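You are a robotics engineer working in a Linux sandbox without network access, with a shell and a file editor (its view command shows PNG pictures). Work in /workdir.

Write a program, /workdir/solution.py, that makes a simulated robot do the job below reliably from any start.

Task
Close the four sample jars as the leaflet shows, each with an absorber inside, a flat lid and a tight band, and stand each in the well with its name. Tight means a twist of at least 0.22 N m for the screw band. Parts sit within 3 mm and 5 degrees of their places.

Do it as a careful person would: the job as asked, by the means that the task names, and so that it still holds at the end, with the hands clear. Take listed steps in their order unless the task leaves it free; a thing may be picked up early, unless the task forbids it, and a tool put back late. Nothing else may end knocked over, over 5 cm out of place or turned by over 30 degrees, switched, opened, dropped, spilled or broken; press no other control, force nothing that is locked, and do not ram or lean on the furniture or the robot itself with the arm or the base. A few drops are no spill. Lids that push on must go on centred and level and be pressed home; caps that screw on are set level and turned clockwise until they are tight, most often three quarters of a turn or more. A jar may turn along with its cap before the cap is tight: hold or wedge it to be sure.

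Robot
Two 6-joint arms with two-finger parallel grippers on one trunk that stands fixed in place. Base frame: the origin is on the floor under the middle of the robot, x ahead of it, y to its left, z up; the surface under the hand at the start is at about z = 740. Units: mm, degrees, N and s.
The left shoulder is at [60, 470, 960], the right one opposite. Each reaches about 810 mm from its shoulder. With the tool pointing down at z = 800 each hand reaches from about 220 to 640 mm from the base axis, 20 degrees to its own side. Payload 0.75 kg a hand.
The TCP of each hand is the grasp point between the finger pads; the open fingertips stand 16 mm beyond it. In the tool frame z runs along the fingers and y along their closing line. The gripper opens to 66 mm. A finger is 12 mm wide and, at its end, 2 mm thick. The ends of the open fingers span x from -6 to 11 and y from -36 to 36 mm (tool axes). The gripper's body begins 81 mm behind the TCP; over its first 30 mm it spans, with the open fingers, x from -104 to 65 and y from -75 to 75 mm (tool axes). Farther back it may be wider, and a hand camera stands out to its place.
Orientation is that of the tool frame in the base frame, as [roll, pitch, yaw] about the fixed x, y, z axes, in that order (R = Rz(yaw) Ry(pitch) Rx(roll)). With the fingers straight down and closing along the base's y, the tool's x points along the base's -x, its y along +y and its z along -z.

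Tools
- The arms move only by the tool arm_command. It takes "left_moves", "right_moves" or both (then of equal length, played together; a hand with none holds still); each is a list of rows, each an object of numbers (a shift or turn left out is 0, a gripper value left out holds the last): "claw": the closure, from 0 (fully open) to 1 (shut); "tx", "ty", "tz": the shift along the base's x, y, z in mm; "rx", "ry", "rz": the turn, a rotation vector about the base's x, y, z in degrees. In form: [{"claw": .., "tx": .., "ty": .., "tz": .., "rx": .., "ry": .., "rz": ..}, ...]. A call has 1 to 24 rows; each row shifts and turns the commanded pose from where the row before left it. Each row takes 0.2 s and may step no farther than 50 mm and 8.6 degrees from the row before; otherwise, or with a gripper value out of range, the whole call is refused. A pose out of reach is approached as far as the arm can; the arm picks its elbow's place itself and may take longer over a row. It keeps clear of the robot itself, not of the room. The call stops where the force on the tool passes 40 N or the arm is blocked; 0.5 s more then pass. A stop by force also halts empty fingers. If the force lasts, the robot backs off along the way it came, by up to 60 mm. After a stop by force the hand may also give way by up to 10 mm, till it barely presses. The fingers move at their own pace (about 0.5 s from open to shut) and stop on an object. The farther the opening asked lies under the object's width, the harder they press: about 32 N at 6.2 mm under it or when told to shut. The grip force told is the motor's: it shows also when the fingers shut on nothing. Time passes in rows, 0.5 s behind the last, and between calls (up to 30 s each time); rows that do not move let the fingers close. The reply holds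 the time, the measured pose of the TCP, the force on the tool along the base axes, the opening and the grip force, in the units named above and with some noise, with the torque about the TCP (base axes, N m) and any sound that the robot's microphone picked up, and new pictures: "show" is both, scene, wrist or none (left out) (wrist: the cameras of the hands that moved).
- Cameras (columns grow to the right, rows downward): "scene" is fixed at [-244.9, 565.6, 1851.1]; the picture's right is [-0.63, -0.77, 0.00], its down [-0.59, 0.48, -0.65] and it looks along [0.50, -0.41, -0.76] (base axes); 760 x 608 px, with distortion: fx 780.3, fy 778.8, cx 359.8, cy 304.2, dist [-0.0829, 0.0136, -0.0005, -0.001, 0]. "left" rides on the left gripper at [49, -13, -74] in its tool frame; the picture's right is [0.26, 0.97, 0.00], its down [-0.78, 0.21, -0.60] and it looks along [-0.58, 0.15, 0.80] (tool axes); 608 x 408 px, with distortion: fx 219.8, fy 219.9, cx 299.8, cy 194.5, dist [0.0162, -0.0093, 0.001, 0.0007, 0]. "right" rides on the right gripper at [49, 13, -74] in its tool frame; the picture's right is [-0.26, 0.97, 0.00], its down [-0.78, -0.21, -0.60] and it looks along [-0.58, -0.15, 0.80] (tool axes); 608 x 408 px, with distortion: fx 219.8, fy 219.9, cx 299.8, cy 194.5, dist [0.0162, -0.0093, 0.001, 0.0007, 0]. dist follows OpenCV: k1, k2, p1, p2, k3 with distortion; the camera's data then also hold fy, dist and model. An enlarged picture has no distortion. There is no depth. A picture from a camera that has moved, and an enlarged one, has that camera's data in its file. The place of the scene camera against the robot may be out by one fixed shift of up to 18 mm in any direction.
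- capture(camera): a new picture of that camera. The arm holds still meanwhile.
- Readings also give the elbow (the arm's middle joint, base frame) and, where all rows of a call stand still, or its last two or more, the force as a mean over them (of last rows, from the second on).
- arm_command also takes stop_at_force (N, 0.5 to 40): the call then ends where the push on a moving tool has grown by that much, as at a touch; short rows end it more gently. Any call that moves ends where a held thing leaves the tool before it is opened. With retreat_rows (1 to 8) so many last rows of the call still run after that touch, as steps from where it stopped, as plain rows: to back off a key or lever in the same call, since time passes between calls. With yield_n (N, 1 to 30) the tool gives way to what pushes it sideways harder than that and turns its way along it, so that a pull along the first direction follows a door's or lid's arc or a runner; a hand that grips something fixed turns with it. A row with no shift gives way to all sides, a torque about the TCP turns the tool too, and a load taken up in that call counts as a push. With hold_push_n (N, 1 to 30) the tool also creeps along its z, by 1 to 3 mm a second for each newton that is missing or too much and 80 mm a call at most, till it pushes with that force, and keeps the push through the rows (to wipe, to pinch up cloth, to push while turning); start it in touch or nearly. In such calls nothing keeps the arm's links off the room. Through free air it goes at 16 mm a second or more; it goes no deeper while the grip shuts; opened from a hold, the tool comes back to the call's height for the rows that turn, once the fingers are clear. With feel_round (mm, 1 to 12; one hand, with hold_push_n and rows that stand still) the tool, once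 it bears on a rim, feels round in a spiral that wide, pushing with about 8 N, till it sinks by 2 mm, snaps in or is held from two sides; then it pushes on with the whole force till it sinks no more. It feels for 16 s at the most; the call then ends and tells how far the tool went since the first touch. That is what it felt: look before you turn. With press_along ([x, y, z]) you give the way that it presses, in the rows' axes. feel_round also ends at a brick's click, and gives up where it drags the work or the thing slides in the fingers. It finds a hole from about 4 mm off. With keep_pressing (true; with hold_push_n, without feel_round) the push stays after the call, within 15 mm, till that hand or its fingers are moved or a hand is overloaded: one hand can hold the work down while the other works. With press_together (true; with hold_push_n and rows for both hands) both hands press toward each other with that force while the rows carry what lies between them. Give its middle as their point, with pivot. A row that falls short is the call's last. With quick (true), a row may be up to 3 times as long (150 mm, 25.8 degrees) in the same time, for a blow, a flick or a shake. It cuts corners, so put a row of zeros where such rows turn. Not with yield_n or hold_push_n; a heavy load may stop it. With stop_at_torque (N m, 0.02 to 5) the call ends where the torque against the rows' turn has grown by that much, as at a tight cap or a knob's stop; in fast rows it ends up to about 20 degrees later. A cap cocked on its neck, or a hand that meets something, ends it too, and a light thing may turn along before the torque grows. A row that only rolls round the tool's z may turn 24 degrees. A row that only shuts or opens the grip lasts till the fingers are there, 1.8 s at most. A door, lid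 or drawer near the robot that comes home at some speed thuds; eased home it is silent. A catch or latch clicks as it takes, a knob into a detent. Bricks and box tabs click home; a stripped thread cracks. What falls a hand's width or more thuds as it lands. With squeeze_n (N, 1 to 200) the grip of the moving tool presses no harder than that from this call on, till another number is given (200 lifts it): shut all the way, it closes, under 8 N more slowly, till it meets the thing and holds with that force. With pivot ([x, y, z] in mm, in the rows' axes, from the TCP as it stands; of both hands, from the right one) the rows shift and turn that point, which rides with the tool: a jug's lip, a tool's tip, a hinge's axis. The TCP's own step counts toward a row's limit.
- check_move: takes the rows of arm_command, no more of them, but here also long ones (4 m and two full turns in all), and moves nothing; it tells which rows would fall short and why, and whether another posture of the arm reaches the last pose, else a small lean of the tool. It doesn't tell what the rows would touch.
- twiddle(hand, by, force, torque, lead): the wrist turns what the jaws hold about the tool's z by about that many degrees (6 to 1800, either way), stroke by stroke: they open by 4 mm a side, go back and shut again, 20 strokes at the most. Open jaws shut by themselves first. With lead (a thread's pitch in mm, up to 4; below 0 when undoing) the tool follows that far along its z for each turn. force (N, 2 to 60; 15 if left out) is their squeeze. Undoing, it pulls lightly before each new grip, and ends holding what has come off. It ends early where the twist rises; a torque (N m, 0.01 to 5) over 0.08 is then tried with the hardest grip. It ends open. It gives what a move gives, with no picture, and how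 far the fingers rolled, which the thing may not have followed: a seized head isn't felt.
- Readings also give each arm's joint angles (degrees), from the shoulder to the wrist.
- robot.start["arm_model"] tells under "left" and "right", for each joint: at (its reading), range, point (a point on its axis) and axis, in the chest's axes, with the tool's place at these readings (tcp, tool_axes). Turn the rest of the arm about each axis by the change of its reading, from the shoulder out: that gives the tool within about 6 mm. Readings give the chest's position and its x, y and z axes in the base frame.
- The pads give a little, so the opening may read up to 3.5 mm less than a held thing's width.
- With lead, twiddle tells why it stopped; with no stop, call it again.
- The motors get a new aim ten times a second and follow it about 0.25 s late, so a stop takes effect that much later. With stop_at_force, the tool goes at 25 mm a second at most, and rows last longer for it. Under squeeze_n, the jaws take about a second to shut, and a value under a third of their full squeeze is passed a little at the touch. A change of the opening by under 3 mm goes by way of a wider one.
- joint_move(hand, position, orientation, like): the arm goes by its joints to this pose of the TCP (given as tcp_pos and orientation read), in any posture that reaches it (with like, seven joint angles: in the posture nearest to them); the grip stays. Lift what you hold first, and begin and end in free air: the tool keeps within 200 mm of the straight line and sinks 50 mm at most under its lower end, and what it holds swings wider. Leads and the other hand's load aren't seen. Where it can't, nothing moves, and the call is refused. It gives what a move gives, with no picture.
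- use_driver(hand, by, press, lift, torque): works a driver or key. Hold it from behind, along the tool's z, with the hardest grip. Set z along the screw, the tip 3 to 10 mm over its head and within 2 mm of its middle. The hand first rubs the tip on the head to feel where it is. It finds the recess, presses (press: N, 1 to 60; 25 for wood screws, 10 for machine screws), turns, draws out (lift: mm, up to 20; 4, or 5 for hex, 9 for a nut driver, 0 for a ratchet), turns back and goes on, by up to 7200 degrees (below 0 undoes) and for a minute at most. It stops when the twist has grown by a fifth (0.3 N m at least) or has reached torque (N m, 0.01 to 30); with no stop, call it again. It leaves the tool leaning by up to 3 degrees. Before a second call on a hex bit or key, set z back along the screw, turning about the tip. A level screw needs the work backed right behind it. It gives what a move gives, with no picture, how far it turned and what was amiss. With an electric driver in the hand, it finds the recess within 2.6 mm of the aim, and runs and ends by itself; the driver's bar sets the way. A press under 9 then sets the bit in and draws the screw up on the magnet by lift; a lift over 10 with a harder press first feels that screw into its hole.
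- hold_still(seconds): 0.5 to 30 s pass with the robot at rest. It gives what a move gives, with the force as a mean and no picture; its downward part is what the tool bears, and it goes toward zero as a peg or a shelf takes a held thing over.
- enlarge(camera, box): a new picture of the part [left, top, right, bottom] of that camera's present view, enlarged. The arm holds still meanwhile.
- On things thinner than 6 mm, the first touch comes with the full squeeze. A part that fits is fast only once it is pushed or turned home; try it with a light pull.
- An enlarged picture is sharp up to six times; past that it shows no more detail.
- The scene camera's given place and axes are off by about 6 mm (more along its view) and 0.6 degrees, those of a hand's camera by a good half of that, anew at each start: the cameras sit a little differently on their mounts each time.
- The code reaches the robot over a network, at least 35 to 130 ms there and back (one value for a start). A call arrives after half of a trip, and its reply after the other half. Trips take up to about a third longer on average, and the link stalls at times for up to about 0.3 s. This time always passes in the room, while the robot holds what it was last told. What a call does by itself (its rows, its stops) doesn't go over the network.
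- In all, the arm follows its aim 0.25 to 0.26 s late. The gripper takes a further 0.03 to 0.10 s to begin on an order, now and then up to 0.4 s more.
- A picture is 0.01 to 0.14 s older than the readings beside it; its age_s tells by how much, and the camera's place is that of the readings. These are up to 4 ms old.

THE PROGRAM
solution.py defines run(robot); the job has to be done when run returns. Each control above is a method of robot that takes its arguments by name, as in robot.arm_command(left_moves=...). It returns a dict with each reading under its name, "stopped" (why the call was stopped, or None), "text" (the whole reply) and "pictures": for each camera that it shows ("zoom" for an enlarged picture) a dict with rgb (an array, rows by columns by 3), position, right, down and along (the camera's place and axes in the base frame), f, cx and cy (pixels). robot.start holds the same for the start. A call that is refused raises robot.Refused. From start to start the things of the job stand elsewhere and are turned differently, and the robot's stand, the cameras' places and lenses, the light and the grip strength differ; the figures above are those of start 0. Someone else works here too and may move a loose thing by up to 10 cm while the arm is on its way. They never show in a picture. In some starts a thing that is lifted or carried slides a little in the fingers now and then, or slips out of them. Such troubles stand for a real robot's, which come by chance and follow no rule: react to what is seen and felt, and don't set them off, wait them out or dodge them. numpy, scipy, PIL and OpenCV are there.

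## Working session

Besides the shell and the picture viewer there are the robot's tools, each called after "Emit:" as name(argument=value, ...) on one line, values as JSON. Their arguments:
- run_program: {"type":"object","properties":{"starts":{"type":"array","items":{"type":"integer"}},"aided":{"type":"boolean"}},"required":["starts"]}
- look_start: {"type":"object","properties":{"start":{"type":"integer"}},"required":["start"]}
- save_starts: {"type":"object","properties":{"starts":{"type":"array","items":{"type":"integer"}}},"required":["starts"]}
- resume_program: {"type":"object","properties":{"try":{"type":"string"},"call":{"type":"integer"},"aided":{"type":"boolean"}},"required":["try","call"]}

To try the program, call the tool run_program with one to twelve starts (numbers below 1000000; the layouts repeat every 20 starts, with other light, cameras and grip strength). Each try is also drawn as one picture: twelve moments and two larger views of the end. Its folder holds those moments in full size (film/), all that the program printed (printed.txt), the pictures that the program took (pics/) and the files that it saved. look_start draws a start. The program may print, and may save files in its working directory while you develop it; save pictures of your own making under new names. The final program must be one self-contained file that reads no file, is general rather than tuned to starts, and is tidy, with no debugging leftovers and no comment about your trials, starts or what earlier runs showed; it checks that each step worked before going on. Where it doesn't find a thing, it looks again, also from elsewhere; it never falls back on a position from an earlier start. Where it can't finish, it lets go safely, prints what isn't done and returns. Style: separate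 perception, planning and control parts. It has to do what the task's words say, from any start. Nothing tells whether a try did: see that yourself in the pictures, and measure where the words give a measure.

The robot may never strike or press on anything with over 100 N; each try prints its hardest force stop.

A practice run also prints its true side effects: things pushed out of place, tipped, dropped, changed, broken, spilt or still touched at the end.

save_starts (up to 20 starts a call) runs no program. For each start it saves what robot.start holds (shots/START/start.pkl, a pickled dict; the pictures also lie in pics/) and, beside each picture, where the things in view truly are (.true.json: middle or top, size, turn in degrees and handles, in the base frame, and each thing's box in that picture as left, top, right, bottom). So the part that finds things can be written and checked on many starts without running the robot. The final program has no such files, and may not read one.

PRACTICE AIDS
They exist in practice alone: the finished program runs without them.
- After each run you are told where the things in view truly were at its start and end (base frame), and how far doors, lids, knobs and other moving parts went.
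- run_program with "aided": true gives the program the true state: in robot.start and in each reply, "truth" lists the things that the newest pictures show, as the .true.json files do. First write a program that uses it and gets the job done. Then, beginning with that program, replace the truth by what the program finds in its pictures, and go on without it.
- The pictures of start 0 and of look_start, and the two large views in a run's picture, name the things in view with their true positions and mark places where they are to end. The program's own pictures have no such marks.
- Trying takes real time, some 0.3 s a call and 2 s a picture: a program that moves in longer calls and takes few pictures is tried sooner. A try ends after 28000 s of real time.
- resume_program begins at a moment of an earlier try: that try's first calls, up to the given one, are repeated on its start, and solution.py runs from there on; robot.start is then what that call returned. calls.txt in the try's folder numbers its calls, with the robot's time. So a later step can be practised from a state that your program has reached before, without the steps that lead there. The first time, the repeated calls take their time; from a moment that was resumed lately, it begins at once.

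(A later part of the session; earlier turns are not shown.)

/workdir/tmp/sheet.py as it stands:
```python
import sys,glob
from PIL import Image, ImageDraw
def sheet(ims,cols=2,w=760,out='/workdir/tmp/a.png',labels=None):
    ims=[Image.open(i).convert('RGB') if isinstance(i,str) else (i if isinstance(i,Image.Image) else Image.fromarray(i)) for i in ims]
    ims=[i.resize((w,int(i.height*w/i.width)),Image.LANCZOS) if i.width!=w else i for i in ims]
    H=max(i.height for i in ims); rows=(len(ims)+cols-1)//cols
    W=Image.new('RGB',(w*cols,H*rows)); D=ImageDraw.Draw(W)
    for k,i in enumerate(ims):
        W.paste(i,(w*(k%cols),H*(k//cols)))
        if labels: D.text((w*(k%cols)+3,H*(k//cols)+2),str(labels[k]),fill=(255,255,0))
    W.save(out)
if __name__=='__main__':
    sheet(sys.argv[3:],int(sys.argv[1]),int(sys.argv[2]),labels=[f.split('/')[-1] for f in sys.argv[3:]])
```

```bash
cd /workdir; cat src/b_things.py src/b_ztable.py src/c_calibration.py
```

```text
# A jar's origin is the middle of its filling's top; a lid's or band's the middle of its top face;
# a sachet's lies behind the middle of its stripe, with x out of the printed face. z is up through the thing.
# For each kind: its radius, and how far it reaches below and above its origin.
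EXTENT = {"jar": (28.0, 34.3, 23.7), "lid": (26.2, 4.6, 0.0), "band": (29.5, 14.0, 0.0), "sachet": (15.0, 22.0, 6.0)}
STRIPE_Z = 768.0
SEATED = {"jar": 784.3, "lid": 809.0, "band": 816.0}  # in a well and on its jar; the band before it is turned
# The heights at which things stand on the table or a board; their height and tilt on a board's edge.
STANDING = {"jar": (774.3, 789.3), "band": (753.7, 768.7), "lid": (768.3, 759.6, 744.6), "sachet": (STRIPE_Z,)}
LEANING = {"jar": (782.0, 25.0), "band": (763.0, 21.0)}
JAR_PROFILE = [(25.2, 23.7), (28.0, 8.7), (28.0, -12.0), (28.0, -33.3)]  # radius and height
BAND_PROFILE = [(28.75, 0.0), (29.3, -13.5)]
FILLING_RADIUS, MOUTH_RADIUS, BAND_HOLE = 24.7, 22.0, 21.6
FILLING_TINT = {"tomato": (0.82, 0.35), "spinach": (-0.34, 0.63), "pumpkin": (0.36, 0.9), "beet": (0.72, -0.46)}
BAND_TINT, WOOD_TINT, WHITE_TINT = (0.12, 0.37), (0.22, 0.35), (0.02, 0.05)


class Thing:
    """A jar, lid, band or sachet where it was seen. Only jars have a name."""

    def __init__(self, kind, T, name=None, quality=0.0):
        self.kind, self.pose, self.name, self.quality = kind, T, name, quality
        self.position, self.axis = T[:3, 3], T[:3, 2]
        self.radius, self.below, self.above = EXTENT[kind]
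        self.tilt = angle_between(self.axis, UP)
        self.top = self.position[2] + self.above + self.radius * np.sin(np.radians(self.tilt))

    def at(self, T):
        return Thing(self.kind, T, self.name, self.quality)

    def apart(self, point):
        return norm(self.position[:2] - point[:2])

    def hull(self):
        """Points round its foot and its top."""
        return apply(self.pose, [[x * self.radius, y * self.radius, z] for z in (-self.below, self.above)
                                 for x, y in circle_outline((0, 0, 0), 1.0, ANY, 12)[:, :2]])


def ray_radius(outline, eye, z):
    """How far from the axis the lines of sight to an outline's points pass the height z."""
    points = outline[:, :3]
    return np.linalg.norm((points + (eye - points) * (z - points[:, 2:]) / (eye[2] - points[:, 2:]))[:, :2], axis=1)


def silhouette(profile, eye):
    """The parts of a stack of circles that form its outer contour as seen from eye."""
    parts = []
    for radius, z in profile:
        circle = circle_outline((0, 0, z), radius, ANY, 90)
        parts.append(circle[np.all([ray_radius(circle, eye, h) > r + 0.15 for r, h in profile if h != z], 0)])
    return parts


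def thing_outline(thing, view):
    eye = apply(inv(thing.pose), view.camera[:3, 3])
    if thing.kind == "lid":
        return circle_outline((0, 0, 0), 26.15, ANY, 90)
    if thing.kind == "band":
        return np.vstack([circle_outline((0, 0, 0), r, ANY, 90) for r in (BAND_HOLE, BAND_PROFILE[0][0])]
                         + silhouette(BAND_PROFILE, eye)[1:])
    red, blue = np.subtract(FILLING_TINT[thing.name], (0.12, 0.2)) * [1, -1]
    filling = circle_outline((0, 0, 0), FILLING_RADIUS, unit((red + blue) / 3 - np.array([red, 0, blue])), 120)
    clear = (ray_radius(filling, eye, 23.7) < MOUTH_RADIUS) & (ray_radius(filling, eye, 13.0) < MOUTH_RADIUS + 0.5)
    return np.vstack(silhouette(JAR_PROFILE, eye) + [filling[clear]])


def fit_thing(view, guess, reach, shift, tilt):
    """A round thing moved from guess onto the picture; it may be shift mm and tilt degrees off."""
    thing, spread = guess, np.r_[np.broadcast_to(shift, 3), tilt, tilt, 0.01]
    for reach in (reach, max(1.0, reach / 3)):
        fit = fit_outline(view, thing_outline(thing, view), thing.pose, reach, spread, guess.pose)
        thing = thing.at(fit.pose)
    thing.quality = fit.count / max(fit.seen.sum(), 0.6 * len(fit.seen))
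    return thing


def guess_at(view, spot, z, axis):
    """A thing at height z, with this axis, that would be spotted where spot is."""
    eye = view.camera[:3, 3]
    point = eye + (spot.position - eye) * (z - eye[2]) / (spot.position[2] - eye[2])
    if spot.kind == "jar":  # the neck hides the near side of the filling
        sight = unit(eye - point)
        point = point + 9.0 * (sight / max(sight @ axis, 0.6) - axis)
    return spot.at(pose(point, rot_between(UP, axis)))


def fit_lying(view, spot, heights):
    """Fit a spotted thing: level at one of these heights, or else leaning on a board's edge."""
    best = best_of(fit_thing(view, guess_at(view, spot, z, UP), 3.0, (8, 8, 2), 0.3) for z in heights)
    if best.quality > 0.85 or spot.kind not in LEANING:
        return best
    z, tilt = LEANING[spot.kind]
    guesses = [guess_at(view, spot, z, rot(rot_z(turn) @ [tilt, 0, 0])[:, 2]) for turn in range(0, 360, 30)]
    leaning = best_of(fit_thing(view, guess, 3.5, (8, 8, 4), 5.0) for guess in guesses)
    return leaning if leaning.tilt > 12 and leaning.quality > best.quality + 0.03 else best


def best_of(things):
    return max(things, key=lambda thing: thing.quality, default=None)


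def like(colours, tint, within):
    """Where log colours have about this tint and are not black."""
    return (np.linalg.norm(chroma(colours) - tint, axis=-1) < within) & (colours.max(-1) > np.log(45))


def is_white(colours):
    return (colours[..., 0] - colours[..., 2] < 0.3) & like(colours, WHITE_TINT, 0.3) & (colours.min(-1) > np.log(80))


def ring_kernel(inner, outer, cell):
    steps = np.arange(-int(outer / cell) - 1, int(outer / cell) + 2) * cell
    spots = steps[None] + 1j * steps[:, None]
    ring = (np.abs(spots) >= inner) & (np.abs(spots) <= outer)
    return (ring / ring.sum()).astype(np.float32), np.angle(spots)


def share(mask, inner, outer, cell):
    """For each cell of a map, the share of a ring round it that lies in mask."""
    return cv2.filter2D(mask.astype(np.float32), -1, ring_kernel(inner, outer, cell)[0], borderType=cv2.BORDER_CONSTANT)


def roundness(colours, seen, radius, cell):
    """For each cell of a map, how much of a circle round it runs along an edge."""
    channels = np.dstack([colours.mean(2), 2 * chroma(colours)])
    field = ((cv2.Sobel(channels, -1, 1, 0) + 1j * cv2.Sobel(channels, -1, 0, 1)) ** 2).sum(2)
    field *= cv2.erode(seen.astype(np.uint8), np.ones((3, 3))) / (np.abs(field) + (0.15 * cell) ** 2)
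    ring, angle = ring_kernel(radius - 1.2, radius + 1.2, cell)
    return sum(cv2.filter2D(part.astype(np.float32), -1, ring * wave(2 * angle), borderType=cv2.BORDER_CONSTANT)
               for part, wave in ((field.real, np.cos), (field.imag, np.sin)))


def peaks(score, points, least, most):
    """The points of a map where score peaks above least, best first."""
    found, score = [], score.copy()
    while len(found) < most and score.max() > least:
        found.append(points.reshape(-1, 3)[score.argmax()])
        score[np.linalg.norm(points - found[-1], axis=2) < 30] = 0
    return found


def map_around(view, centre, radius):
    """A level map for things within radius of centre: cell, points, colours, seen, and where to look."""
    cell = 1.5 if radius > 100 else 1.0
    points, colours, seen = view.ground(centre, radius + 32, cell)
    return cell, points, colours, seen, np.linalg.norm(points - centre, axis=2) < radius


def spot_jars(view, centre, radius):
    """Rough places of the jars near centre, from the colour of their fillings."""
    cell, points, colours, seen, near = map_around(view, centre, radius)
    found = []
    for name, tint in FILLING_TINT.items():
        mask = (like(colours, tint, 0.27) & seen).astype(np.uint8)
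        mask = cv2.morphologyEx(mask, cv2.MORPH_OPEN, (ring_kernel(0, 9, cell)[0] > 0).astype(np.uint8))
        score = share(mask, 0, 25, cell) * near * mask
        if score.max() > 0.3:
            patches = cv2.connectedComponents(mask)[1]
            found.append(Thing("jar", pose(points[patches == patches.flat[score.argmax()]].mean(0)), name, score.max()))
    return found


def find_jars(view, centre, radius, heights=STANDING["jar"]):
    found = [fit_lying(view, spot, heights) for spot in spot_jars(view, centre, radius)]
    return [jar for jar in found if jar.quality > 0.65]


def tinted(view, thing, radius, tint, within):
    """Whether the top of a thing, at this radius, has about this tint."""
    pixels = view.project(apply(thing.pose, circle_outline((0, 0, 0), radius, ANY, 24)[:, :3]))
    pixels = pixels[view.shows(pixels)]
    return len(pixels) > 0 and like(view.sample(view.log, pixels[None]), tint, within).mean() > 0.6


def looks_right(view, thing):
    """Whether a fitted round thing has the colour of its kind."""
    if thing.kind == "jar":
        return filling_map(view, thing, 23.0)[0].sum() > 150 / 0.5 ** 2
    return tinted(view, thing, *{"lid": (22.5, WHITE_TINT, 0.2), "band": (25.2, BAND_TINT, 0.22)}[thing.kind])


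def find_lids(view, centre, radius, heights=STANDING["lid"]):
    cell, points, colours, seen, near = map_around(view, centre, radius)
    score = roundness(colours, seen, 26.0, cell) * share(like(colours, WHITE_TINT, 0.2), 0, 20, cell) * near
    found = [fit_lying(view, Thing("lid", pose(point)), heights) for point in peaks(score, points, 0.25, 6)]
    return [lid for lid in found if lid.quality > 0.7 and looks_right(view, lid)]


def find_bands(view, centre, radius, heights=STANDING["band"]):
    cell, points, colours, seen, near = map_around(view, centre, radius)
    score = roundness(colours, seen, 21.6, cell) + roundness(colours, seen, 28.75, cell)
    score *= share(like(colours, BAND_TINT, 0.2), 23, 27, cell) * near / 2
    found = [fit_lying(view, Thing("band", pose(point)), heights) for point in peaks(score, points, 0.16, 6)]
    return [band for band in found if band.quality > 0.62 and looks_right(view, band)]


def blobs(mask, points):
    """Each patch of a map's mask as its middle, its long direction, its length and its width."""
    count, labels, stats, _ = cv2.connectedComponentsWithStats(mask.astype(np.uint8))
    for label in range(1, count):
        if stats[label, cv2.CC_STAT_AREA] >= 10:
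            patch = points[labels == label]
            spread, axes = np.linalg.eigh(np.cov(patch[:, :2].T))
            yield patch.mean(0), np.r_[axes[:, 1], 0], *np.sqrt(12 * np.abs(spread[::-1]))


def sachet_at(middle, along, behind=0.0):
    """An upright sachet, so many mm behind a line; its printed face is to the robot."""
    facing = cross(UP, along) * np.sign(along[1])
    return Thing("sachet", pose(middle - behind * facing, rot_z(azimuth(facing))), quality=0.8)


def spot_sachets(view, centre, radius):
    """Rough places of the sachets near centre, from the dark marks that they make on their board."""
    cell, points, colours, seen, near = map_around(view, centre, radius)
    light = colours.mean(2)
    dark = cv2.morphologyEx(light, cv2.MORPH_BLACKHAT, np.ones((int(15 / cell),) * 2)) > 0.3
    dark &= (share(is_white(colours) & seen, 20, 26, cell) > 0.6) & seen & near
    return [sachet_at(middle, along) for middle, along, length, width in blobs(dark, points)
            if 20 < length < 42 and width < 18]


def find_sachets(view, centre, radius, heights=STANDING["sachet"]):
    """Upright sachets near centre, by the red stripe on their white face."""
    points, colours, seen = view.ground(np.r_[centre[:2], heights[0]], radius + 14, 0.4)
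    red = cv2.morphologyEx(((chroma(colours)[..., 0] > 0.4) & seen).astype(np.uint8), cv2.MORPH_OPEN, np.ones((2, 2)))
    return [sachet_at(middle, along, 3.0) for middle, along, length, width in blobs(red, points)
            if 18 < length < 27 and width < 7]


FINDERS = {"jar": find_jars, "sachet": find_sachets, "lid": find_lids, "band": find_bands}


def find_near(view, kind, point, radius, name=None, heights=None):
    """The thing of this kind and name that is nearest to point, within radius, or None."""
    heights = heights or STANDING[kind]
    found = FINDERS[kind](view, np.r_[point[:2], np.mean(heights[:2])], radius, heights)
    found = [thing for thing in found if thing.name == name and thing.apart(point) < radius]
    return min(found, key=lambda thing: thing.apart(point), default=None)


def refit(view, thing, shift, tilt):
    """A thing fitted anew where it is expected, or None if it is not there."""
    if thing.kind == "sachet":
        return find_near(view, "sachet", thing.position, 10.0)
    seen = fit_thing(view, thing, 1.5, shift, tilt)
    if seen.quality < 0.85:
        guesses = [thing.at(shifted(thing.pose, rot_z(turn) @ [3.0, 0, 0])) for turn in range(0, 360, 60)]
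        seen = best_of([seen] + [fit_thing(view, guess, 2.5, shift, tilt) for guess in guesses])
    return seen if seen.quality > 0.6 else None


def find_held(view, tool, held):
    """A held round thing in the tool frame, or None. It may have slid, or swung about the closing line."""
    seen = refit(view, held.at(tool @ held.pose), 3.0, 3.0)
    if seen is None or seen.quality < 0.8:
        pads = pose([PAD_X, 0, 12])
        guesses = [held.at(shifted(tool @ pads @ pose(R=rot([0, swing, 0])) @ inv(pads) @ held.pose, -slide * UP))
                   for slide in (0, 4, 8, 12) for swing in (-24, -12, 0, 12, 24)]
        seen = best_of([seen] * bool(seen) + [fit_thing(view, guess, 3.0, 3.0, 5.0) for guess in guesses])
    return seen.at(inv(tool) @ seen.pose) if seen.quality > 0.6 else None


def find_seated(view, kind, centre, name):
    """The jar in a well, or the lid or band on that jar, even if it lies askew; None if there is none."""
    level = Thing(kind, pose(np.r_[centre[:2], SEATED[kind]]), name if kind == "jar" else None)
    best = fit_thing(view, level, 3.0, (3, 3, 2), 0.3 if kind == "jar" else 2.0)
    for shift, tilt in (((3, 0, 0), 0), ((4, 0, 3), 7), ((8, 0, 7), 12)):
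        if best.quality < (0.7 if kind == "jar" else 0.88):
            guesses = [level.at(pose(level.position + rot_z(turn) @ shift, rot(rot_z(turn) @ [0, -tilt, 0])))
                       for turn in range(0, 360, 60)]
            best = best_of([best] + [fit_thing(view, guess, 3.0, 3.0, 1.0 + tilt / 2) for guess in guesses])
    return best if best.quality > 0.62 and looks_right(view, best) else None


def filling_map(view, jar, radius):
    """Where the middle of a jar's filling shows its own colour, and where another, in cells of 0.5 mm."""
    points, colours, seen = view.ground(jar.position + 4 * UP, radius, 0.5)
    middle = seen & (np.linalg.norm(points[..., :2] - jar.position[:2], axis=2) < radius)
    own = like(colours, FILLING_TINT[jar.name], 0.33)
    return middle & own, middle & ~own


def covered_filling(view, jar):
    """The area of a jar's filling, in mm2, that something hides."""
    return filling_map(view, jar, 19.0)[1].sum() * 0.5 ** 2


class Table:
    """The table from above, pieced together from pictures: its wood, its boards and the leaflet."""

    CELL, CORNER = 2.0, np.array([100.0, -700.0])

    def __init__(self):
        self.xy = self.CORNER + self.CELL * np.moveaxis(np.indices((420, 740)), 0, -1)
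        self.colours = np.zeros(self.xy.shape[:2] + (3,), np.float32)
        self.steepness = np.zeros(self.xy.shape[:2])
        self.wood = self.boards = np.zeros(self.xy.shape[:2], bool)
        self.heights = np.where(self.xy[..., 0] < 205, PLATFORM_Z, TABLE_Z).astype(np.float32)

    def cells(self, points):
        index = np.rint((np.asarray(points)[..., :2] - self.CORNER) / self.CELL).astype(int)
        return tuple(np.moveaxis(np.clip(index, 0, np.array(self.heights.shape) - 1), -1, 0))

    def hull(self, points):
        """The cells under the convex hull of some points."""
        mask = np.zeros(self.heights.shape, np.uint8)
        return cv2.fillConvexPoly(mask, cv2.convexHull(np.stack(self.cells(points)[::-1], -1).astype(np.int32)), 1) > 0

    def disc(self, radius):
        return (ring_kernel(0, radius, self.CELL)[0] > 0).astype(np.uint8)

    def add(self, view):
        points = np.dstack([self.xy, np.full(self.heights.shape, BOARD_Z)])
        pixels, sight = view.project(points), view.camera[:3, 3] - points
        steepness = sight[..., 2] / np.linalg.norm(sight, axis=2) * view.shows(pixels) * (view.local(points)[..., 2] > 10)
        better = steepness > 0.9 * self.steepness
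        self.colours[better], self.steepness[better] = view.sample(view.log, pixels)[better], steepness[better]

    def read(self, holder):
        """Tell wood, boards and leaflet apart. The leaflet leans back behind the holder's first place."""
        seen, tint, light = self.steepness > 0.5, chroma(self.colours), self.colours.mean(2)
        warmth, middle = tint.sum(2), seen & (np.abs(self.xy - (480, 50)) < (200, 640)).all(2)
        wood_warmth = np.percentile(warmth[middle], 65)
        self.wood = seen & (np.abs(warmth - wood_warmth) < 0.25) & like(self.colours, WOOD_TINT, 0.3)
        white = seen & (warmth < wood_warmth - 0.28) & like(self.colours, WHITE_TINT, 0.3)
        white &= light > np.median(light[middle & self.wood]) - 0.3
        count, patches = cv2.connectedComponents(cv2.morphologyEx(white.astype(np.uint8), cv2.MORPH_OPEN, self.disc(9)))
        self.boards = np.zeros_like(white)
        for patch in (self.xy[patches == label] for label in range(1, count)):
            x, y = patch.mean(0) - holder[:2, 3]
            if len(patch) * self.CELL ** 2 > 20000 and -190 < x < 130 and abs(y) < 480:
                self.boards |= self.hull(cv2.boxPoints(cv2.minAreaRect(patch.astype(np.float32))))
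        beside = cv2.dilate(self.boards.astype(np.uint8), self.disc(12)) > 0
        ahead, aside = np.moveaxis(self.xy - holder[:2, 3], -1, 0)
        paper = white & ~beside & (ahead > 105) & (np.abs(aside) < 330)
        paper = cv2.morphologyEx(paper.astype(np.uint8), cv2.MORPH_OPEN, self.disc(4))
        behind = np.maximum.accumulate(cv2.dilate(paper, self.disc(14)), 0).cumsum(0) * self.CELL
        self.heights = np.maximum.reduce([np.where(self.xy[..., 0] < 205, PLATFORM_Z, TABLE_Z), self.boards * BOARD_Z,
                                          np.minimum(TABLE_Z + 1.8 * behind, 1010)]).astype(np.float32)


# ===================================================================== calibration


class Body:
    """An arm as it truly is: its chain, the offsets of its joint readings, and its camera's mount."""

    SPREAD = np.r_[1.5, 1.0, 1.0, 4.0, 1.5, 4.0, [4.0] * 3, [0.3] * 3]

    def __init__(self, start, hand):
        self.chain = Chain(start, hand)
        self.lens = View(start["pictures"][hand], np.eye(4))
        tool = pose(start[hand + "_tcp_pos"], from_rpy(start[hand + "_orientation"]))
        self.stated_mount = inv(tool) @ stated_camera(start["pictures"][hand])
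        self.set(np.zeros(12))

    def set(self, errors):
        self.errors, self.offsets = errors, errors[:6]
        self.mount = pose(self.stated_mount[:3, 3] + errors[6:9], rot(errors[9:]) @ self.stated_mount[:3, :3])

    def tool(self, q):
        return self.chain.forward(q + self.offsets)

    def camera(self, q):
        return self.tool(q) @ self.mount

    def joints(self, T):
        return self.chain.inverse(T) - self.offsets


class Calibration:
    """Fits both bodies, and the holder's place, to sightings of the holder and of the fingertips."""

    def __init__(self, bodies):
        self.bodies = bodies
        self.sightings, self.fingertips, self.places = [], [], []

    def holder(self, place=-1):
        x, y, yaw = self.places[place]
        return pose((x, y, HOLDER_Z), rot_z(yaw))

    def add_fingertips(self, hand, view, tips):
        self.fingertips.append((hand, view.local(tips)))

    def add_holder(self, hand, q, view, fit, moved):
        """moved: the holder does not stand where it stood at the sighting before."""
        if moved or not self.places:
            self.places.append(np.r_[fit.position[:2], azimuth(fit.pose[:3, 0])])
        floor = np.diag([0.3] * 3 + [0.08] * 3) ** 2
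        whiten = np.linalg.cholesky(np.linalg.inv(np.linalg.inv(fit.information + 1e-4 * np.eye(6)) + floor)).T
        self.sightings.append((hand, q, inv(view.camera) @ fit.pose, whiten, len(self.places) - 1))

    def residuals(self, x):
        for k, hand in enumerate(HANDS):
            self.bodies[hand].set(x[12 * k:12 * k + 12])
        self.places = list(x[24:].reshape(-1, 3))
        parts = [x[:24] / np.tile(Body.SPREAD, 2)]
        for hand, tips in self.fingertips:
            parts.append((apply(self.bodies[hand].mount, tips) - [0, 0, TIP_Z]) / [0.25, 0.2, 0.4])
        for hand, q, relative, whiten, place in self.sightings:
            seen, holder = self.bodies[hand].camera(q) @ relative, self.holder(place)
            parts.append(whiten @ np.r_[seen[:3, 3] - holder[:3, 3], rotvec(seen[:3, :3] @ holder[:3, :3].T)])
        return np.concatenate(parts)

    def solve(self):
        """Fit all; gives each holder sighting's misfit in units of its expected error."""
        x = np.concatenate([self.bodies[hand].errors for hand in HANDS] + self.places)
        x = least_squares(self.residuals, x, loss="soft_l1", f_scale=2.0, x_scale="jac", max_nfev=25).x
        misfit = self.residuals(x)[24 + 3 * len(self.fingertips):]
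        return np.sqrt((misfit.reshape(-1, 6) ** 2).mean(1))
```

```bash
cd /workdir; cat src/d_planning.py exp/dev.py tmp/lib.py tmp/v.py tmp/o.sh
```

```text
# ======================================================================== planning

GAZE = (300.0, 100.0)  # the middle of what a hand's camera sees clear of the fingers
OPEN = 66.0
TRANSIT_Z = 838.0  # above everything that stands on the table, bar the leaflet

# How each kind is held: the opening before, the squeeze, the height on the thing that meets which
# depth of the tool, the openings that show a good hold, and the leans against its axis to choose from.
Grip = namedtuple("Grip", "opening squeeze height depth widths leans")
GRIPS = {"jar": Grip(OPEN, 200, 2.7, 9.0, (51.0, 58.5), range(-32, 33, 8)),
         "sachet": Grip(40.0, 10, 1.0, 11.0, (20.0, 29.0), range(20, 36, 5)),
         "lid": Grip(OPEN, 15, -1.0, 12.5, (47.0, 54.0), range(-8, 41, 6)),
         "band": Grip(OPEN, 25, -4.0, 12.0, (55.0, 60.5), range(-8, 41, 6))}
# A sachet is let go on a slant, so that it falls flat; this is its pose about the point that is aimed.
SLANT = pose(R=rot([0, 35, 0])) @ pose([0, 0, 8])


def hand_points(opening):
    """Points on the outside of the fingers and of the gripper's body, in the tool frame."""
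    sections = [(16, -4, 10.5, 2.5), (8, -5.5, 12, 6), (-5, -9.5, 14, 11), (-20, -14, 17, 18), (-40, -20, 23, 45)]
    fingers = [[x, side * (opening / 2 + y), z] for z, front, back, thickness in sections
               for x in np.linspace(front, back, 3) for y in np.linspace(0, thickness, 3) for side in (-1, 1)]
    return np.array(fingers + [[x, y, -81] for x in np.linspace(-104, 65, 7) for y in np.linspace(-75, 75, 7)])


OPEN_HAND = hand_points(OPEN)


def well(holder, name):
    return apply(holder, [*WELLS[name], 0])


def holder_corners(holder, margin=0.0):
    return apply(holder, [[x * (HOLDER_SIZE[0] / 2 + margin), y * (HOLDER_SIZE[1] / 2 + margin), 0]
                          for x in (-1, 1) for y in (-1, 1)])


class Relief:
    """The height of whatever stands on each spot of the table."""

    def __init__(self, table, holder, things):
        self.table, self.heights = table, table.heights.copy()
        solids = [(thing.hull(), thing.top) for thing in things]
        for corners, top in solids + ([] if holder is None else [(holder_corners(holder), HOLDER_Z)]):
            under = table.hull(corners)
            self.heights[under] = np.maximum(self.heights[under], top)
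        self.close, self.wide = (cv2.dilate(self.heights, table.disc(margin)) for margin in (2.1, 8.1))

    def room(self, points, heights=None):
        """How far the lowest of these points is above what lies under or beside it."""
        return (points[:, 2] - (self.wide if heights is None else heights)[self.table.cells(points)]).min()

    def crowding(self, points):
        """A cost for coming near things; infinite for running into them."""
        room = self.room(points, self.close)
        return np.inf if room < -2 else max(0, 2 - room) + min(max(0, -self.room(points)), 10) / 6


def strain(body, T):
    """How awkward the arm's posture is at T; infinite where it should not go."""
    if body.chain.span(T) > 596:
        return np.inf
    q = body.joints(T)
    room = np.minimum(q - body.chain.limits[:, 0], body.chain.limits[:, 1] - q)
    if q[4] < 14 or room.min() < 6 or abs(q[3]) > 100:
        return np.inf
    return (max(0, 55 - q[2]) / 15) ** 2 + (max(0, 40 - q[4]) / 20) ** 2 + (q[3] / 90) ** 2 + (q[5] / 150) ** 2


def cheapest(options):
    """The first of least cost among (cost, choice) pairs."""
    return min(options, key=lambda option: option[0], default=(np.inf, None))


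def bearing(body, point):
    return azimuth(point - body.chain.shoulder)


def drawn_in(body, T, span=592.0):
    """T, moved toward the shoulder if its wrist would be farther from it than span."""
    wrist = apply(T, body.chain.wrist_in_tool) - body.chain.shoulder
    excess = norm(wrist[:2]) - math.sqrt(max(span ** 2 - wrist[2] ** 2, 300.0 ** 2))
    return shifted(T, -max(excess, 0) * np.r_[unit(wrist[:2]), 0])


def plan_route(body, relief, start, goal, solid):
    """Poses over start and goal, and any between, that take the tool's solid points clear of all."""
    def raised(T, floor):
        lift = floor - apply(T, solid)[:, 2].min()
        return drawn_in(body, shifted(T, lift * UP)) if lift > 0 else T

    def shortfall(route):
        joints = [body.joints(T) for T in route]
        points = np.vstack([apply(body.tool(a + f * (b - a)), solid) for a, b in zip(joints, joints[1:])
                            for f in np.linspace(0.1, 0.9, 7)])
        return max(0, TRANSIT_Z - 6 - points[:, 2].min(), 8 - relief.room(points))

    options = []
    for floor in TRANSIT_Z + np.array([0, 20, 45]):
        first, last = raised(start, floor), raised(goal, floor)
        hub = raised(drawn_in(body, body.tool((body.joints(first) + body.joints(last)) / 2), 460.0), floor + 20)
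        for route in ([first, last], [first, hub, last]):
            options.append((shortfall(route), route))
            if options[-1][0] == 0:
                return route
    return cheapest(options)[1]


def gazing(body, target, R, distance, pixel=GAZE):
    """The tool pose with axes R whose camera sees target at that pixel and distance."""
    ray = unit(np.r_[(pixel - body.lens.centre) / body.lens.focal, 1])
    return pose(target - R @ apply(body.mount, ray * distance), R)


def plan_view(body, relief, target, distance, lean, heading):
    """A tool pose for a clear look at target, as near this lean and heading as the arm likes."""
    options = []
    for turn in range(-90, 91, 30):
        for more in range(-24, 41, 8):
            T = gazing(body, target, tool_axes(heading + turn, lean + more), distance)
            sight = target + np.outer([45, 60, 75, 90], unit(apply(T, body.mount[:3, 3]) - target))
            if relief.room(apply(T, OPEN_HAND)) > 10:
                options.append(((more / 10) ** 2 + (turn / 70) ** 2 + 4 * (relief.room(sight) < 0) + strain(body, T), T))
    return cheapest(options)


def calibration_views(body, holder, count):
    """Views of the holder with the joints set as differently as may be."""
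    found = []
    for distance in (230, 300):
        for turn in (-70, -35, 0, 35, 70):
            for lean in (-10, 10, 30, 50):
                for side in (-25, 0, 25):
                    R = rot_z(bearing(body, holder)) @ rot([side, 0, 0]) @ tool_axes(0, lean) @ rot_z(turn)
                    T = gazing(body, holder, R, distance)
                    points = apply(T, OPEN_HAND)
                    if points[:, 2].min() > 870 and points[:, 0].max() < holder[0] + 160 and strain(body, T) < 2.5:
                        found.append((body.joints(T) * [2, 1, 1, 0.7, 1, 0.5], T))
    chosen = [min(found, key=lambda f: strain(body, f[1]))]
    while len(chosen) < count:
        chosen.append(max(found, key=lambda f: min(norm(f[0] - c[0]) for c in chosen)))
    route = [chosen.pop(0)]
    while chosen:
        route.append(chosen.pop(int(np.argmin([norm(c[0] - route[-1][0]) for c in chosen]))))
    return [T for _, T in route]


def grasp_pose(thing, heading, lean):
    grip, R = GRIPS[thing.kind], thing.pose[:3, :3] @ tool_axes(heading, lean)
    return pose(apply(thing.pose, [0, 0, grip.height]) - R @ [PAD_X, 0, grip.depth], R)


def hover_height(thing):
    """How far a grasp must be drawn back for the fingertips to be well clear of the thing."""
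    return 18.0 + thing.above - GRIPS[thing.kind].height


def carried_frame(held):
    """The frame, in the tool's, that is to be level over the goal when a held thing is let go."""
    return held.pose @ inv(SLANT) if held.kind == "sachet" else held.pose


def levelled(T, held, goal):
    """The tool pose near T that has the held thing level at goal."""
    frame = carried_frame(held)
    R = rot_between((T @ frame)[:3, 2], UP) @ T[:3, :3]
    return pose(goal - R @ frame[:3, 3], R)


def plan_release(body, relief, held, goal):
    """The best tool pose in which to let a held thing go at goal."""
    hand, options = hand_points(GRIPS[held.kind].opening), []
    for spin in range(0, 360, 15):
        T = pose(goal, rot_z(spin)) @ inv(carried_frame(held))
        cost = strain(body, T) if body.chain.span(shifted(T, 25 * UP)) < 596 else np.inf
        if np.isfinite(cost):
            options.append((cost + relief.crowding(apply(T, hand)), T))
    return cheapest(options)


def plan_grasp(body, relief, thing, goal):
    """The best grasp of a thing from which it can be let go at goal."""
    grip, hand, options = GRIPS[thing.kind], hand_points(GRIPS[thing.kind].opening), []
    back = hover_height(thing) * thing.axis
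    for lean in grip.leans:
        held = thing.at(inv(grasp_pose(thing, 180, lean)) @ thing.pose)
        later = plan_release(body, relief, held, goal)[0] + (0 if thing.kind == "sachet" else (lean / 30) ** 2)
        for heading in ([180] if thing.kind == "sachet" else range(0, 360, 15)) if np.isfinite(later) else []:
            T = grasp_pose(thing, heading, lean)
            points = apply(T, hand)
            cost = relief.crowding(np.vstack([points, points + back / 2, points + back]))
            if np.isfinite(cost) and body.chain.span(shifted(T, back)) < 596:
                options.append((later + cost + strain(body, T) + (T[2, 1] / 0.3) ** 2, T))
    return cheapest(options)


def corridor(table, holder, place, margin):
    """The cells that the holder sweeps on its way to place."""
    return table.hull(np.vstack([holder_corners(holder, margin), holder_corners(place, margin)]))


def in_the_way(table, holder, place, things):
    """The things that the holder would meet, or that would be hard to grasp beside it afterwards."""
    swept = corridor(table, holder, place, 0.0) | corridor(table, shifted(holder, 0.3 * (place - holder)[:3, 3]), place, 16.0)
    return [thing for thing in things if thing.kind != "sachet" and swept[table.cells(thing.hull())].any()]


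def reach_cost(bodies, holder):
    """How hard it is for the left hand to stand upright over each well, and the right to lean over it."""
    left, right = (max(norm((well(holder, name) - bodies[hand].chain.shoulder)[:2]) for name in WELLS) for hand in HANDS)
    return np.inf if left > 582 or right > 715 else (max(0, left - 550) / 14) ** 2 + (max(0, right - 675) / 18) ** 2


def plan_working_place(bodies, table, holder, things):
    """Where the holder should stand for both hands to reach its wells."""
    options = [(reach_cost(bodies, holder), holder)]
    for x in range(340, 451, 10):
        for y in range(20, 131, 10):
            place = pose((x, y, HOLDER_Z), holder[:3, :3])
            cost = reach_cost(bodies, place) + 1 + norm((place - holder)[:2, 3]) / 100 + (max(0, 385 - x) / 20) ** 2
            if cost < cheapest(options)[0]:
                cost += 0.03 * (corridor(table, holder, place, 7.0) & table.boards).sum()
                options.append((cost + 0.4 * len(in_the_way(table, holder, place, things)), place))
    return cheapest(options)[1]


def plan_drag(body, relief, holder, shift):
    """A grasp of the wood between two wells by which to draw the holder along."""
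    hand, options = hand_points(52.0), []
    for pair in (("tomato", "spinach"), ("pumpkin", "beet"), ("tomato", "pumpkin"), ("spinach", "beet")):
        a, b = (well(holder, name) for name in pair)
        middle = (a + b) / 2 - 2 * UP
        askew = angle_between(middle - holder[:3, 3], shift)
        for heading in azimuth(a - b) + np.array([-90, 90]):
            for lean in range(0, 31, 10):
                R = tool_axes(heading, lean)
                T = pose(middle - R @ [PAD_X, 0, 9], R)
                cost = sum(strain(body, shifted(T, way)) for way in (30 * UP, shift)) / 2
                cost += sum(relief.crowding(apply(shifted(T, f * shift), hand)) for f in (0, 0.5, 1))
                options.append((cost + (askew / 60) ** 2 + (lean / 30) ** 2, T))
    return cheapest(options)


def plan_push(body, relief, holder, home):
    """Where to set both open fingertips against a side of the holder, and how to move them, to bring it nearer home."""
    way, options = (home - holder)[:3, 3] * [1, 1, 0], []
    for axis in (0, 1):
        inward = holder[:3, axis] * np.sign(holder[:3, axis] @ way)
        along = rot_z(np.clip(angle_about(UP, inward, way), -18, 18)) @ inward
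        shift = along * min(along @ way, 80.0)
        touch = holder[:3, 3] - along * (HOLDER_SIZE[axis] / 2 + 4.5) / (along @ inward) - 9 * UP
        for lean in range(0, 31, 5):
            R = tool_axes(azimuth(inward), lean)
            T = pose(touch - 10 * inward - R @ [0, 0, TIP_Z], R)
            end = shifted(T, 10 * inward + shift)
            cost = strain(body, T) + strain(body, end) + relief.crowding(apply(T, OPEN_HAND)) + ((lean - 12) / 12) ** 2
            options.append((cost + norm(way - shift) / 5, (T, end)))
    return cheapest(options)


def plan_parking(body, relief, thing, barred=None):
    """A free, flat spot in easy reach, as the point where the thing's origin will be."""
    table, options = relief.table, []
    highest = cv2.dilate(relief.heights, np.ones((51, 51)))
    allowed = True if barred is None else cv2.dilate(barred.astype(np.uint8), np.ones((45, 45))) == 0
    for surface, z in ((table.wood, TABLE_Z), (table.boards, BOARD_Z)):
        flat = cv2.blur(surface.astype(np.float32), (39, 39)) > 0.97
        free = flat & (highest <= z + 0.1) & allowed
        for x, y in table.xy[::8, ::8][free[::8, ::8]]:
            reach = norm((x, y) - body.chain.shoulder[:2])
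            if 300 < reach < 540:
                spot = np.array([x, y, z + thing.below])
                options.append((thing.apart(spot) / 200 + ((reach - 450) / 80) ** 2, spot))
    return cheapest(options)


# ---------------------------------------------------------------- development hooks (not in the final file)
import pickle, time, traceback, inspect, io
np.set_printoptions(precision=2, suppress=True, linewidth=220)
_OUT = open('o.txt', 'w', buffering=1); _PICS = []; _T0 = time.time(); _LAST = {'n': 0}
_print = print
def log(*a): _print(*a, file=_OUT)
def print(*a):
    log('!!', *a)
    if isinstance(a[0], str) and ':' in a[0] or 'All' in str(a[0]): _print(*a)
def _where(): return '/'.join(f.function for f in inspect.stack(0)[2:9][::-1] if f.function not in ('attempt', 'w', 'work', 'run', '_run', 'look', '<module>', 'main', '_a', '_l', '<lambda>'))
def _truth(r):
    t = r.get('truth'); return [] if t is None else (t if isinstance(t, list) else t['things'])
def _near(kind, p):
    c = [k for k in _LAST.get('truth', []) if k['name'].endswith(kind)]
    k = min(c, key=lambda k: norm(np.array(k['centre'][:2]) - p[:2]), default=None)
    return k and (k['centre'], k['yaw'], k['tilt'])
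_look = Arm.look
def _l(self, target=None, half=None):
    v = _look(self, target, half); _LAST['truth'] = _truth(_LAST['reply']); pic = dict(next(iter(_LAST['reply']['pictures'].values())))
    pic['rgb'] = cv2.imencode('.jpg', np.asarray(pic['rgb']), [1, 96, cv2.IMWRITE_JPEG_SAMPLING_FACTOR, cv2.IMWRITE_JPEG_SAMPLING_FACTOR_444])[1]
    _PICS.append(dict(tag=_where(), hand=self.hand, pic=pic, camera=v.camera, tool=self.pose, width=self.width, q=self.q, truth=_LAST['truth'], target=target, held=self.held and (self.held.kind, self.held.pose, self.held.name)))
    log(f'pic {len(_PICS) - 1} t={self.reply["t"]:.0f} call={_LAST.get("n")}', _PICS[-1]['tag']); return v
Arm.look = _l
_read = Arm.read
def _r(self, reply):
    _read(self, reply)
    extra = [l for l in reply['text'].split('\n') if not l.startswith(('left_', 'right_', 'chest', 't:')) and l.strip() and 'picture' not in l and 'truth' not in l and 'camera' not in l and 'joints allow' not in l] if _LAST['n'] > 0 else []
    if extra: log('   text', _LAST['n'], ' | '.join(extra)[:300])
    if np.abs(self.force).max() > 30: log('   force', _LAST['n'], self.force, _where())
Arm.read = _r
def _show(t): return t and (t.kind, t.name, t.position.round(1), 'tilt', round(t.tilt, 1), 'q', round(float(t.quality), 2))
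def _wrap(owner, name, after):
    f = getattr(owner, name) if owner else globals()[name]
    def w(*a, **k):
        r = f(*a, **k); after(r, *a, **k); return r
    w.__name__ = name
    setattr(owner, name, w) if owner else globals().__setitem__(name, w)
def _h(arm): return arm.held and arm.held.at(arm.pose @ arm.held.pose)
_wrap(None, 'find_near', lambda r, v, kind, p, *a, **k: log('  near', _show(r), 'TRUE', _near(kind, p)))
_wrap(None, 'find_seated', lambda r, v, kind, p, *a, **k: r and log('  seated', _show(r), 'TRUE', _near(kind, p)))
_wrap(None, 'refit', lambda r, v, t, *a, **k: log('  refit', _show(r), 'moved', r and (r.position - t.position).round(1), 'TRUE', _near(t.kind, t.position)))
_wrap(Job, 'check_hold', lambda r, s, arm, *a: log('  held', _show(_h(arm)), 'in tool', arm.held.position, 'w', arm.width))
_wrap(Scout, 'refit_holder', lambda r, s, *a: log('  holder', r and (r.position.round(1), round(azimuth(r.pose[:3, 0]), 1), r.count, round(r.support, 2)), 'TRUE', _near('holder', s.holder[:3, 3])))
_wrap(Scout, 'calibrate', lambda r, s: log('cal', [b.errors for b in s.bodies.values()], s.holder[:3, 3]))
_wrap(Scout, 'survey', lambda r, s, *a: log('survey', *['\n    ' + str(_show(t)) for t in sorted(s.loose, key=lambda t: t.kind)]))
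_wrap(Arm, 'grip', lambda r, a, w, **k: log('  grip', w, '->', r, 'at', a.pose[:3, 3], 'lean', round(angle_between(a.pose[:3, 2], -UP)), 'F', a.force, 'q', a.q.round()))
_wrap(Arm, 'trim', lambda r, a, p, g, *x, **k: log('    trim', apply(a.pose, p) - g, 'F', a.force))
_wrap(Arm, 'sink', lambda r, a, p, g, *x: log('  sink', r, apply(a.pose, p) - g))
_wrap(Arm, 'feel_round', lambda r, a, *x: log('  FEEL', a.pose[:3, 3]))
_wrap(Arm, 'roll', lambda r, a, *x: log('    roll', a.pose[:3, 3], 'F', a.force, 'M', a.torque, 'w', a.width))
_attempt = Job.attempt
class _Proxy:
    def __init__(s, r): s._r = r; s.start = r.start; s.Refused = r.Refused
    def __getattr__(s, name):
        def call(**k):
            _LAST['n'] += 1; _LAST['reply'] = getattr(s._r, name)(**k); return _LAST['reply']
        return call
_run = run
def run(robot):
    try: _run(_Proxy(robot))
    except Exception: log(traceback.format_exc()); _print('CRASH', traceback.format_exc()[-400:])
    finally: pickle.dump(_PICS, open('pics.pkl', 'wb')); log('end real', round(time.time() - _T0), 'cpu', round(time.process_time()), 'calls', _LAST.get('n'), 'pics', len(_PICS))
def _a(self, step, *a, **k):
    log('=====', step.__name__, [x for x in a if isinstance(x, str)], 'call', _LAST.get('n'), 'real', round(time.time() - _T0), 'cpu', round(time.process_time()))
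    return _attempt(self, step, *a, **k)
Job.attempt = _a
import pickle,glob,sys,time,json
sys.path.insert(0,'/workdir/tmp')
for f in sorted(glob.glob('/workdir/src/[a-z]_*.py')): exec(compile(open(f).read(),f,'exec'))
from sheet import sheet
np.set_printoptions(precision=2,suppress=True,linewidth=200)
def load(run):
    P=pickle.load(open(sorted(glob.glob(f'/workdir/runs/{run}*/pics.pkl'),key=len)[0],'rb'))
    for p in P:
        if np.ndim(p['pic']['rgb'])<3: p['pic']['rgb']=cv2.imdecode(p['pic']['rgb'],1)
        v=p['view']=View(p['pic'],p['camera'])
        if p.get('tool') is not None:
            for hull in finger_hulls(p['width']): v.hide(apply(p['tool'],hull),1.0)
    return P
def draw(v,items,scale=1,base=None):
    im=cv2.resize(v.rgb,None,fx=scale,fy=scale,interpolation=cv2.INTER_CUBIC) if base is None else base
    for pts,col in items:
        for p in (v.project(pts)+.5)*scale-.5: cv2.circle(im,(int(round(p[0])),int(round(p[1]))),1,col if not isinstance(col,int) else (255,0,255),-1)
    return im
def drawfit(v,outline,f,scale=1,base=None):
    pts=apply(f.pose,outline[:,:3]); return draw(v,[(pts[f.good],(0,255,255)),(pts[~f.good&f.seen],(255,0,0))],scale,base)
from lib import *
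run=sys.argv[1]; idx=[int(a) for a in sys.argv[4:]]
P=load(run)
sheet([P[i]['view'].rgb for i in idx],int(sys.argv[2]),int(sys.argv[3]),labels=[f"{i} {P[i]['tag'][-32:]}" for i in idx])
#!/bin/bash
# o.sh run from-pattern [lines]
grep -v "joints allow" /workdir/runs/$1/o.txt | sed -e 's/array(//g; s/np.float64//g; s/None, //g; s/  */ /g; s/\.0,/,/g; s/\.0\]/]/g' | awk -v p="$2" 'f||$0~p{f=1;print}' | head -${3:-100} | cut -c1-200
```

```bash
cd /workdir; tail -1 runs/029_start*/o.txt runs/026_start*/o.txt | grep -v '^$'; tmp/o.sh 029_start12 '===== add_lid' 90
```

```text
===== add_lid ['beet'] call 362 real 573 cpu 35
pic 72 t=625 call=364 add_lid/cover/examine/look_in
 seated ('jar', 'beet', [404.8, 127.2, 783.6]), 'tilt', 0.2, 'q', 0.82) TRUE ([404, 123, 779], 40, 0)
pic 73 t=629 call=366 add_lid/cover/choose/inspect
 near ('lid', [ 494.5, -160.6, 767.6]), 'tilt', 0, 'q', 1.0) TRUE ([490, -166, 766], -86, 0)
pic 74 t=635 call=369 add_lid/cover/drop_on/pick
 refit ('lid', [ 494. , -162.5, 770.6]), 'tilt', 0.7, 'q', 0.91) moved [-0.5 -2. 2.9] TRUE ([490, -166, 766], -86, 0)
 trim [-0.71 0.35 -1.57] F [ 9.8 2.3 -1. ]
 grip 0.0 -> 50.8 at [ 492.82 -165.22 780.43] lean 34 F [0.2 0.3 0.3] q [ 24. 43. 89. 44. 46. -95.]
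pic 75 t=652 call=379 add_lid/cover/drop_on/bring_over/check_hold
 refit ('lid', [403.8, 127.3, 828.7]), 'tilt', 0.3, 'q', 0.95) moved [-0.1 -0.2 -0.1] TRUE ([404, 124, 828], -115, 1)
 held ('lid', [403.8, 127.3, 828.7]), 'tilt', 0.3, 'q', 0.95) in tool [ 3.55 -0.01 9.66] w 50.8
 trim [-0.1 0.63 0.63] F [-3.9 -7.3 0.5]
 grip 59.8 -> 59.9 at [403.15 125.68 825.27] lean 33 F [ -7.2 -12.5 -0.9] q [60. 59. 45. -3. 45. 4.]
pic 76 t=663 call=387 add_lid/cover/examine/look_in
 seated ('lid', [402.2, 131.6, 809.1]), 'tilt', 7.1, 'q', 1.0) TRUE ([401, 127, 809], -115, 8)
 grip 66.0 -> 65.7 at [391.23 98.56 892.09] lean 24 F [-3.2 -5.4 -6.6] q [60. 54. 39. -2. 65. 3.]
pic 77 t=668 call=391 add_lid/cover/drop_on/pick
 refit ('lid', [402.2, 130.5, 810.2]), 'tilt', 7.3, 'q', 0.99) moved [-0.1 -1. 1.1] TRUE ([401, 127, 809], -115, 8)
 trim [-0.65 -0.19 -0.18] F [ 8. 12. 0.7]
 grip 0.0 -> 55.8 at [401.67 124.8 820.26] lean 37 F [2.8 3.5 1.9] q [58. 57. 52. 9. 36. -3.]
!! Setback: the fingers missed the lid.
 grip 66.0 -> 66.1 at [401.66 124.8 820.76] lean 37 F [1.5 3. 1.6] q [58. 57. 52. 9. 36. -3.]
pic 78 t=682 call=398 add_lid/cover/examine/look_in
 seated ('lid', [399.3, 128.2, 814.9]), 'tilt', 6.7, 'q', 0.87) TRUE ([400, 128, 809], -113, 8)
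pic 79 t=686 call=401 add_lid/cover/drop_on/pick
 refit ('lid', [399.2, 127.9, 813.9]), 'tilt', 6.7, 'q', 0.83) moved [-0.1 -0.3 -1. ] TRUE ([400, 128, 809], -113, 8)
 trim [-0.31 0.73 1.91] F [5. 7.9 2. ]
 grip 0.0 -> 8.0 at [411.56 117.02 828.01] lean 35 F [7.6 1.6 1.9] q [57. 57. 49. 8. 42. -2.]
!! Setback: the fingers missed the lid.
 grip 66.0 -> 65.8 at [412.69 115.43 827.09] lean 35 F [-5.5 -9.5 -0.5] q [57. 57. 50. 8. 41. -2.]
pic 80 t=702 call=408 add_lid/cover/examine/look_in
 seated ('jar', 'beet', [403.5, 127.1, 783.7]), 'tilt', 0.2, 'q', 0.83) TRUE ([403, 123, 779], 47, 0)
pic 81 t=705 call=410 add_lid/cover/choose/inspect
 near ('lid', [ 502.4, -249.3, 768.4]), 'tilt', 0, 'q', 1.0) TRUE ([497, -255, 766], -86, 0)
pic 82 t=713 call=414 add_lid/cover/drop_on/pick
 refit ('lid', [ 501.8, -250.6, 770.5]), 'tilt', 0.6, 'q', 0.86) moved [-0.5 -1.3 2.1] TRUE ([497, -255, 766], -86, 0)
 trim [0.93 0.11 0.25] F [-1.7 0.9 -1.6]
 grip 0.0 -> 50.8 at [ 502.64 -254.52 782.2 ] lean 34 F [-5.9 -0.4 -0.6] q [ 13. 44. 85. 38. 61. -112.]
pic 83 t=730 call=424 add_lid/cover/drop_on/bring_over/check_hold
 refit ('lid', [403.5, 125.3, 825.6]), 'tilt', 0.3, 'q', 0.98) moved [-0. 0.1 0.2] TRUE ([403, 122, 825], -131, 2)
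 held ('lid', [403.5, 125.3, 825.6]), 'tilt', 0.3, 'q', 0.98) in tool [ 3.15 0.09 11.8 ] w 50.8
 trim [ 0.24 -0.29 -0.49] F [ 6. 9.7 -0.5]
 grip 59.8 -> 59.7 at [401.41 123.15 825.23] lean 33 F [ -7.5 -11.6 -0.4] q [60. 58. 47. -2. 44. 3.]
pic 84 t=744 call=432 add_lid/cover/examine/look_in
 seated ('lid', [404.6, 128. , 807.4]), 'tilt', 0.2, 'q', 0.99) TRUE ([404, 123, 807], -130, 0)
===== add_lid ['spinach'] call 432 real 662 cpu 38
pic 85 t=745 call=434 add_lid/cover/examine/look_in
 seated ('jar', 'spinach', [316.8, 120.9, 780.9]), 'tilt', 0.3, 'q', 0.74) TRUE ([316, 117, 779], -162, 0)
pic 86 t=750 call=436 add_lid/cover/choose/inspect
 near ('lid', [ 510.2, -338. , 769.1]), 'tilt', 0, 'q', 1.0) TRUE ([504, -343, 766], -86, 0)
 grip 66.0 -> 65.6 at [ 516.34 -338.59 874.07] lean 0 F [16.4 4.7 -3.2] q [16. 30. 84. -2. 68. 3.]
pic 87 t=757 call=440 add_lid/cover/drop_on/pick
 refit ('lid', [ 509.8, -338. , 770.6]), 'tilt', 0.4, 'q', 1.0) moved [-0.3 -0. 1.5] TRUE ([504, -343, 766], -86, 0)
 trim [-1.07 0.62 0.58] F [2.6 0.6 2.4]
 grip 0.0 -> 50.9 at [ 508.84 -339.43 782.59] lean 22 F [0. 0.7 0.8] q [ 9. 32. 105. 29. 34. -72.]
pic 88 t=773 call=450 add_lid/cover/drop_on/bring_over/check_hold
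 refit ('lid', [316.6, 121.7, 830.6]), 'tilt', 0.7, 'q', 0.98) moved [ 0.1 -0.4 1.3] TRUE ([316, 119, 830], -71, 1)
 held ('lid', [316.6, 121.7, 830.6]), 'tilt', 0.7, 'q', 0.98) in tool [ 2.8 -0.19 10.37] w 50.9
 trim [-0.2 0.06 -1.44] F [ 5.7 14.7 0.1]
 grip 59.9 -> 59.9 at [316.02 118.99 823.81] lean 22 F [ 3.6 10.5 0. ] q [66. 55. 50. 1. 55. -8.]
pic 89 t=783 call=457 add_lid/cover/examine/look_in
 seated ('lid', [313.8, 125.1, 808.5]), 'tilt', 7.2, 'q', 1.0) TRUE ([313, 122, 809], -79, 8)
 force 458 [13.4 30.5 0.1] add_lid/cover/drop_on/pick/grip/send
 grip 66.0 -> 65.6 at [312.66 103.22 897.31] lean 16 F [13.4 30.5 0.1] q [66. 51. 42. -2. 72. 3.]
pic 90 t=788 call=461 add_lid/cover/drop_on/pick
 refit ('lid', [314.2, 124.6, 809. ]), 'tilt', 7.3, 'q', 0.98) moved [ 0.4 -0.4 0.5] TRUE ([313, 122, 809], -79, 8)
 trim [ 0.33 1.13 -0.08] F [-0.3 0.8 1.1]
 grip 0.0 -> 54.9 at [316. 122.56 820.3 ] lean 27 F [-0.7 -1.8 1.2] q [ 64. 54. 55. 11. 49. -13.]
!! Setback: the fingers missed the lid.
 grip 66.0 -> 65.9 at [316.1 122.56 820.3 ] lean 27 F [-1.1 -0.3 1.6] q [ 64. 54. 55. 11. 49. -13.]
pic 91 t=805 call=470 add_lid/cover/examine/look_in
 seated ('lid', [312.8, 125.2, 808.8]), 'tilt', 7.5, 'q', 0.99) TRUE ([312, 122, 809], -79, 8)
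pic 92 t=809 call=473 add_lid/cover/drop_on/pick
 refit ('lid', [312.7, 124.6, 809.1]), 'tilt', 7.5, 'q', 1.0) moved [-0.1 -0.6 0.2] TRUE ([312, 122, 809], -79, 8)
 trim [-1.32 0.79 -1.38] F [-1. -0.5 0.1]
 grip 0.0 -> 55.6 at [315.03 121.52 819.33] lean 27 F [ -4.9 -12.8 -0.4] q [ 64. 54. 55. 12. 49. -15.]
!! Setback: the fingers missed the lid.
 grip 66.0 -> 65.9 at [314.41 121.04 819.11] lean 27 F [ -6.5 -12.8 -1.5] q [ 64. 54. 55. 12. 50. -15.]
pic 93 t=826 call=482 add_lid/cover/examine/look_in
 seated ('lid', [312. , 119. , 817.7]), 'tilt', 11.2, 'q', 0.91) TRUE ([312, 122, 809], -80, 8)
pic 94 t=830 call=485 add_lid/cover/drop_on/pick
 refit ('lid', [312.2, 117.4, 815.8]), 'tilt', 12.1, 'q', 0.84) moved [ 0.2 -1.6 -1.9] TRUE ([312, 122, 809], -80, 8)
 trim [-0.39 -0.24 -0.4 ] F [5.6 8.1 1.8]
 grip 0.0 -> 7.4 at [322.18 111.92 829.23] lean 24 F [8.5 6.3 2.5] q [63. 53. 54. 9. 53. 4.]
!! Setback: the fingers missed the lid.
 grip 66.0 -> 65.9 at [322.96 111.33 828.4 ] lean 24 F [-3.2 -7.2 -0.7] q [63. 53. 54. 9. 53. 4.]
pic 95 t=844 call=492 add_lid/cover/examine/look_in
 seated ('jar', 'spinach', [316.2, 120.3, 781.7]), 'tilt', 1.5, 'q', 0.83) TRUE ([315, 117, 779], -163, 0)
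pic 96 t=847 call=494 add_lid/cover/choose/inspecttail: option used in invalid context -- 1
```

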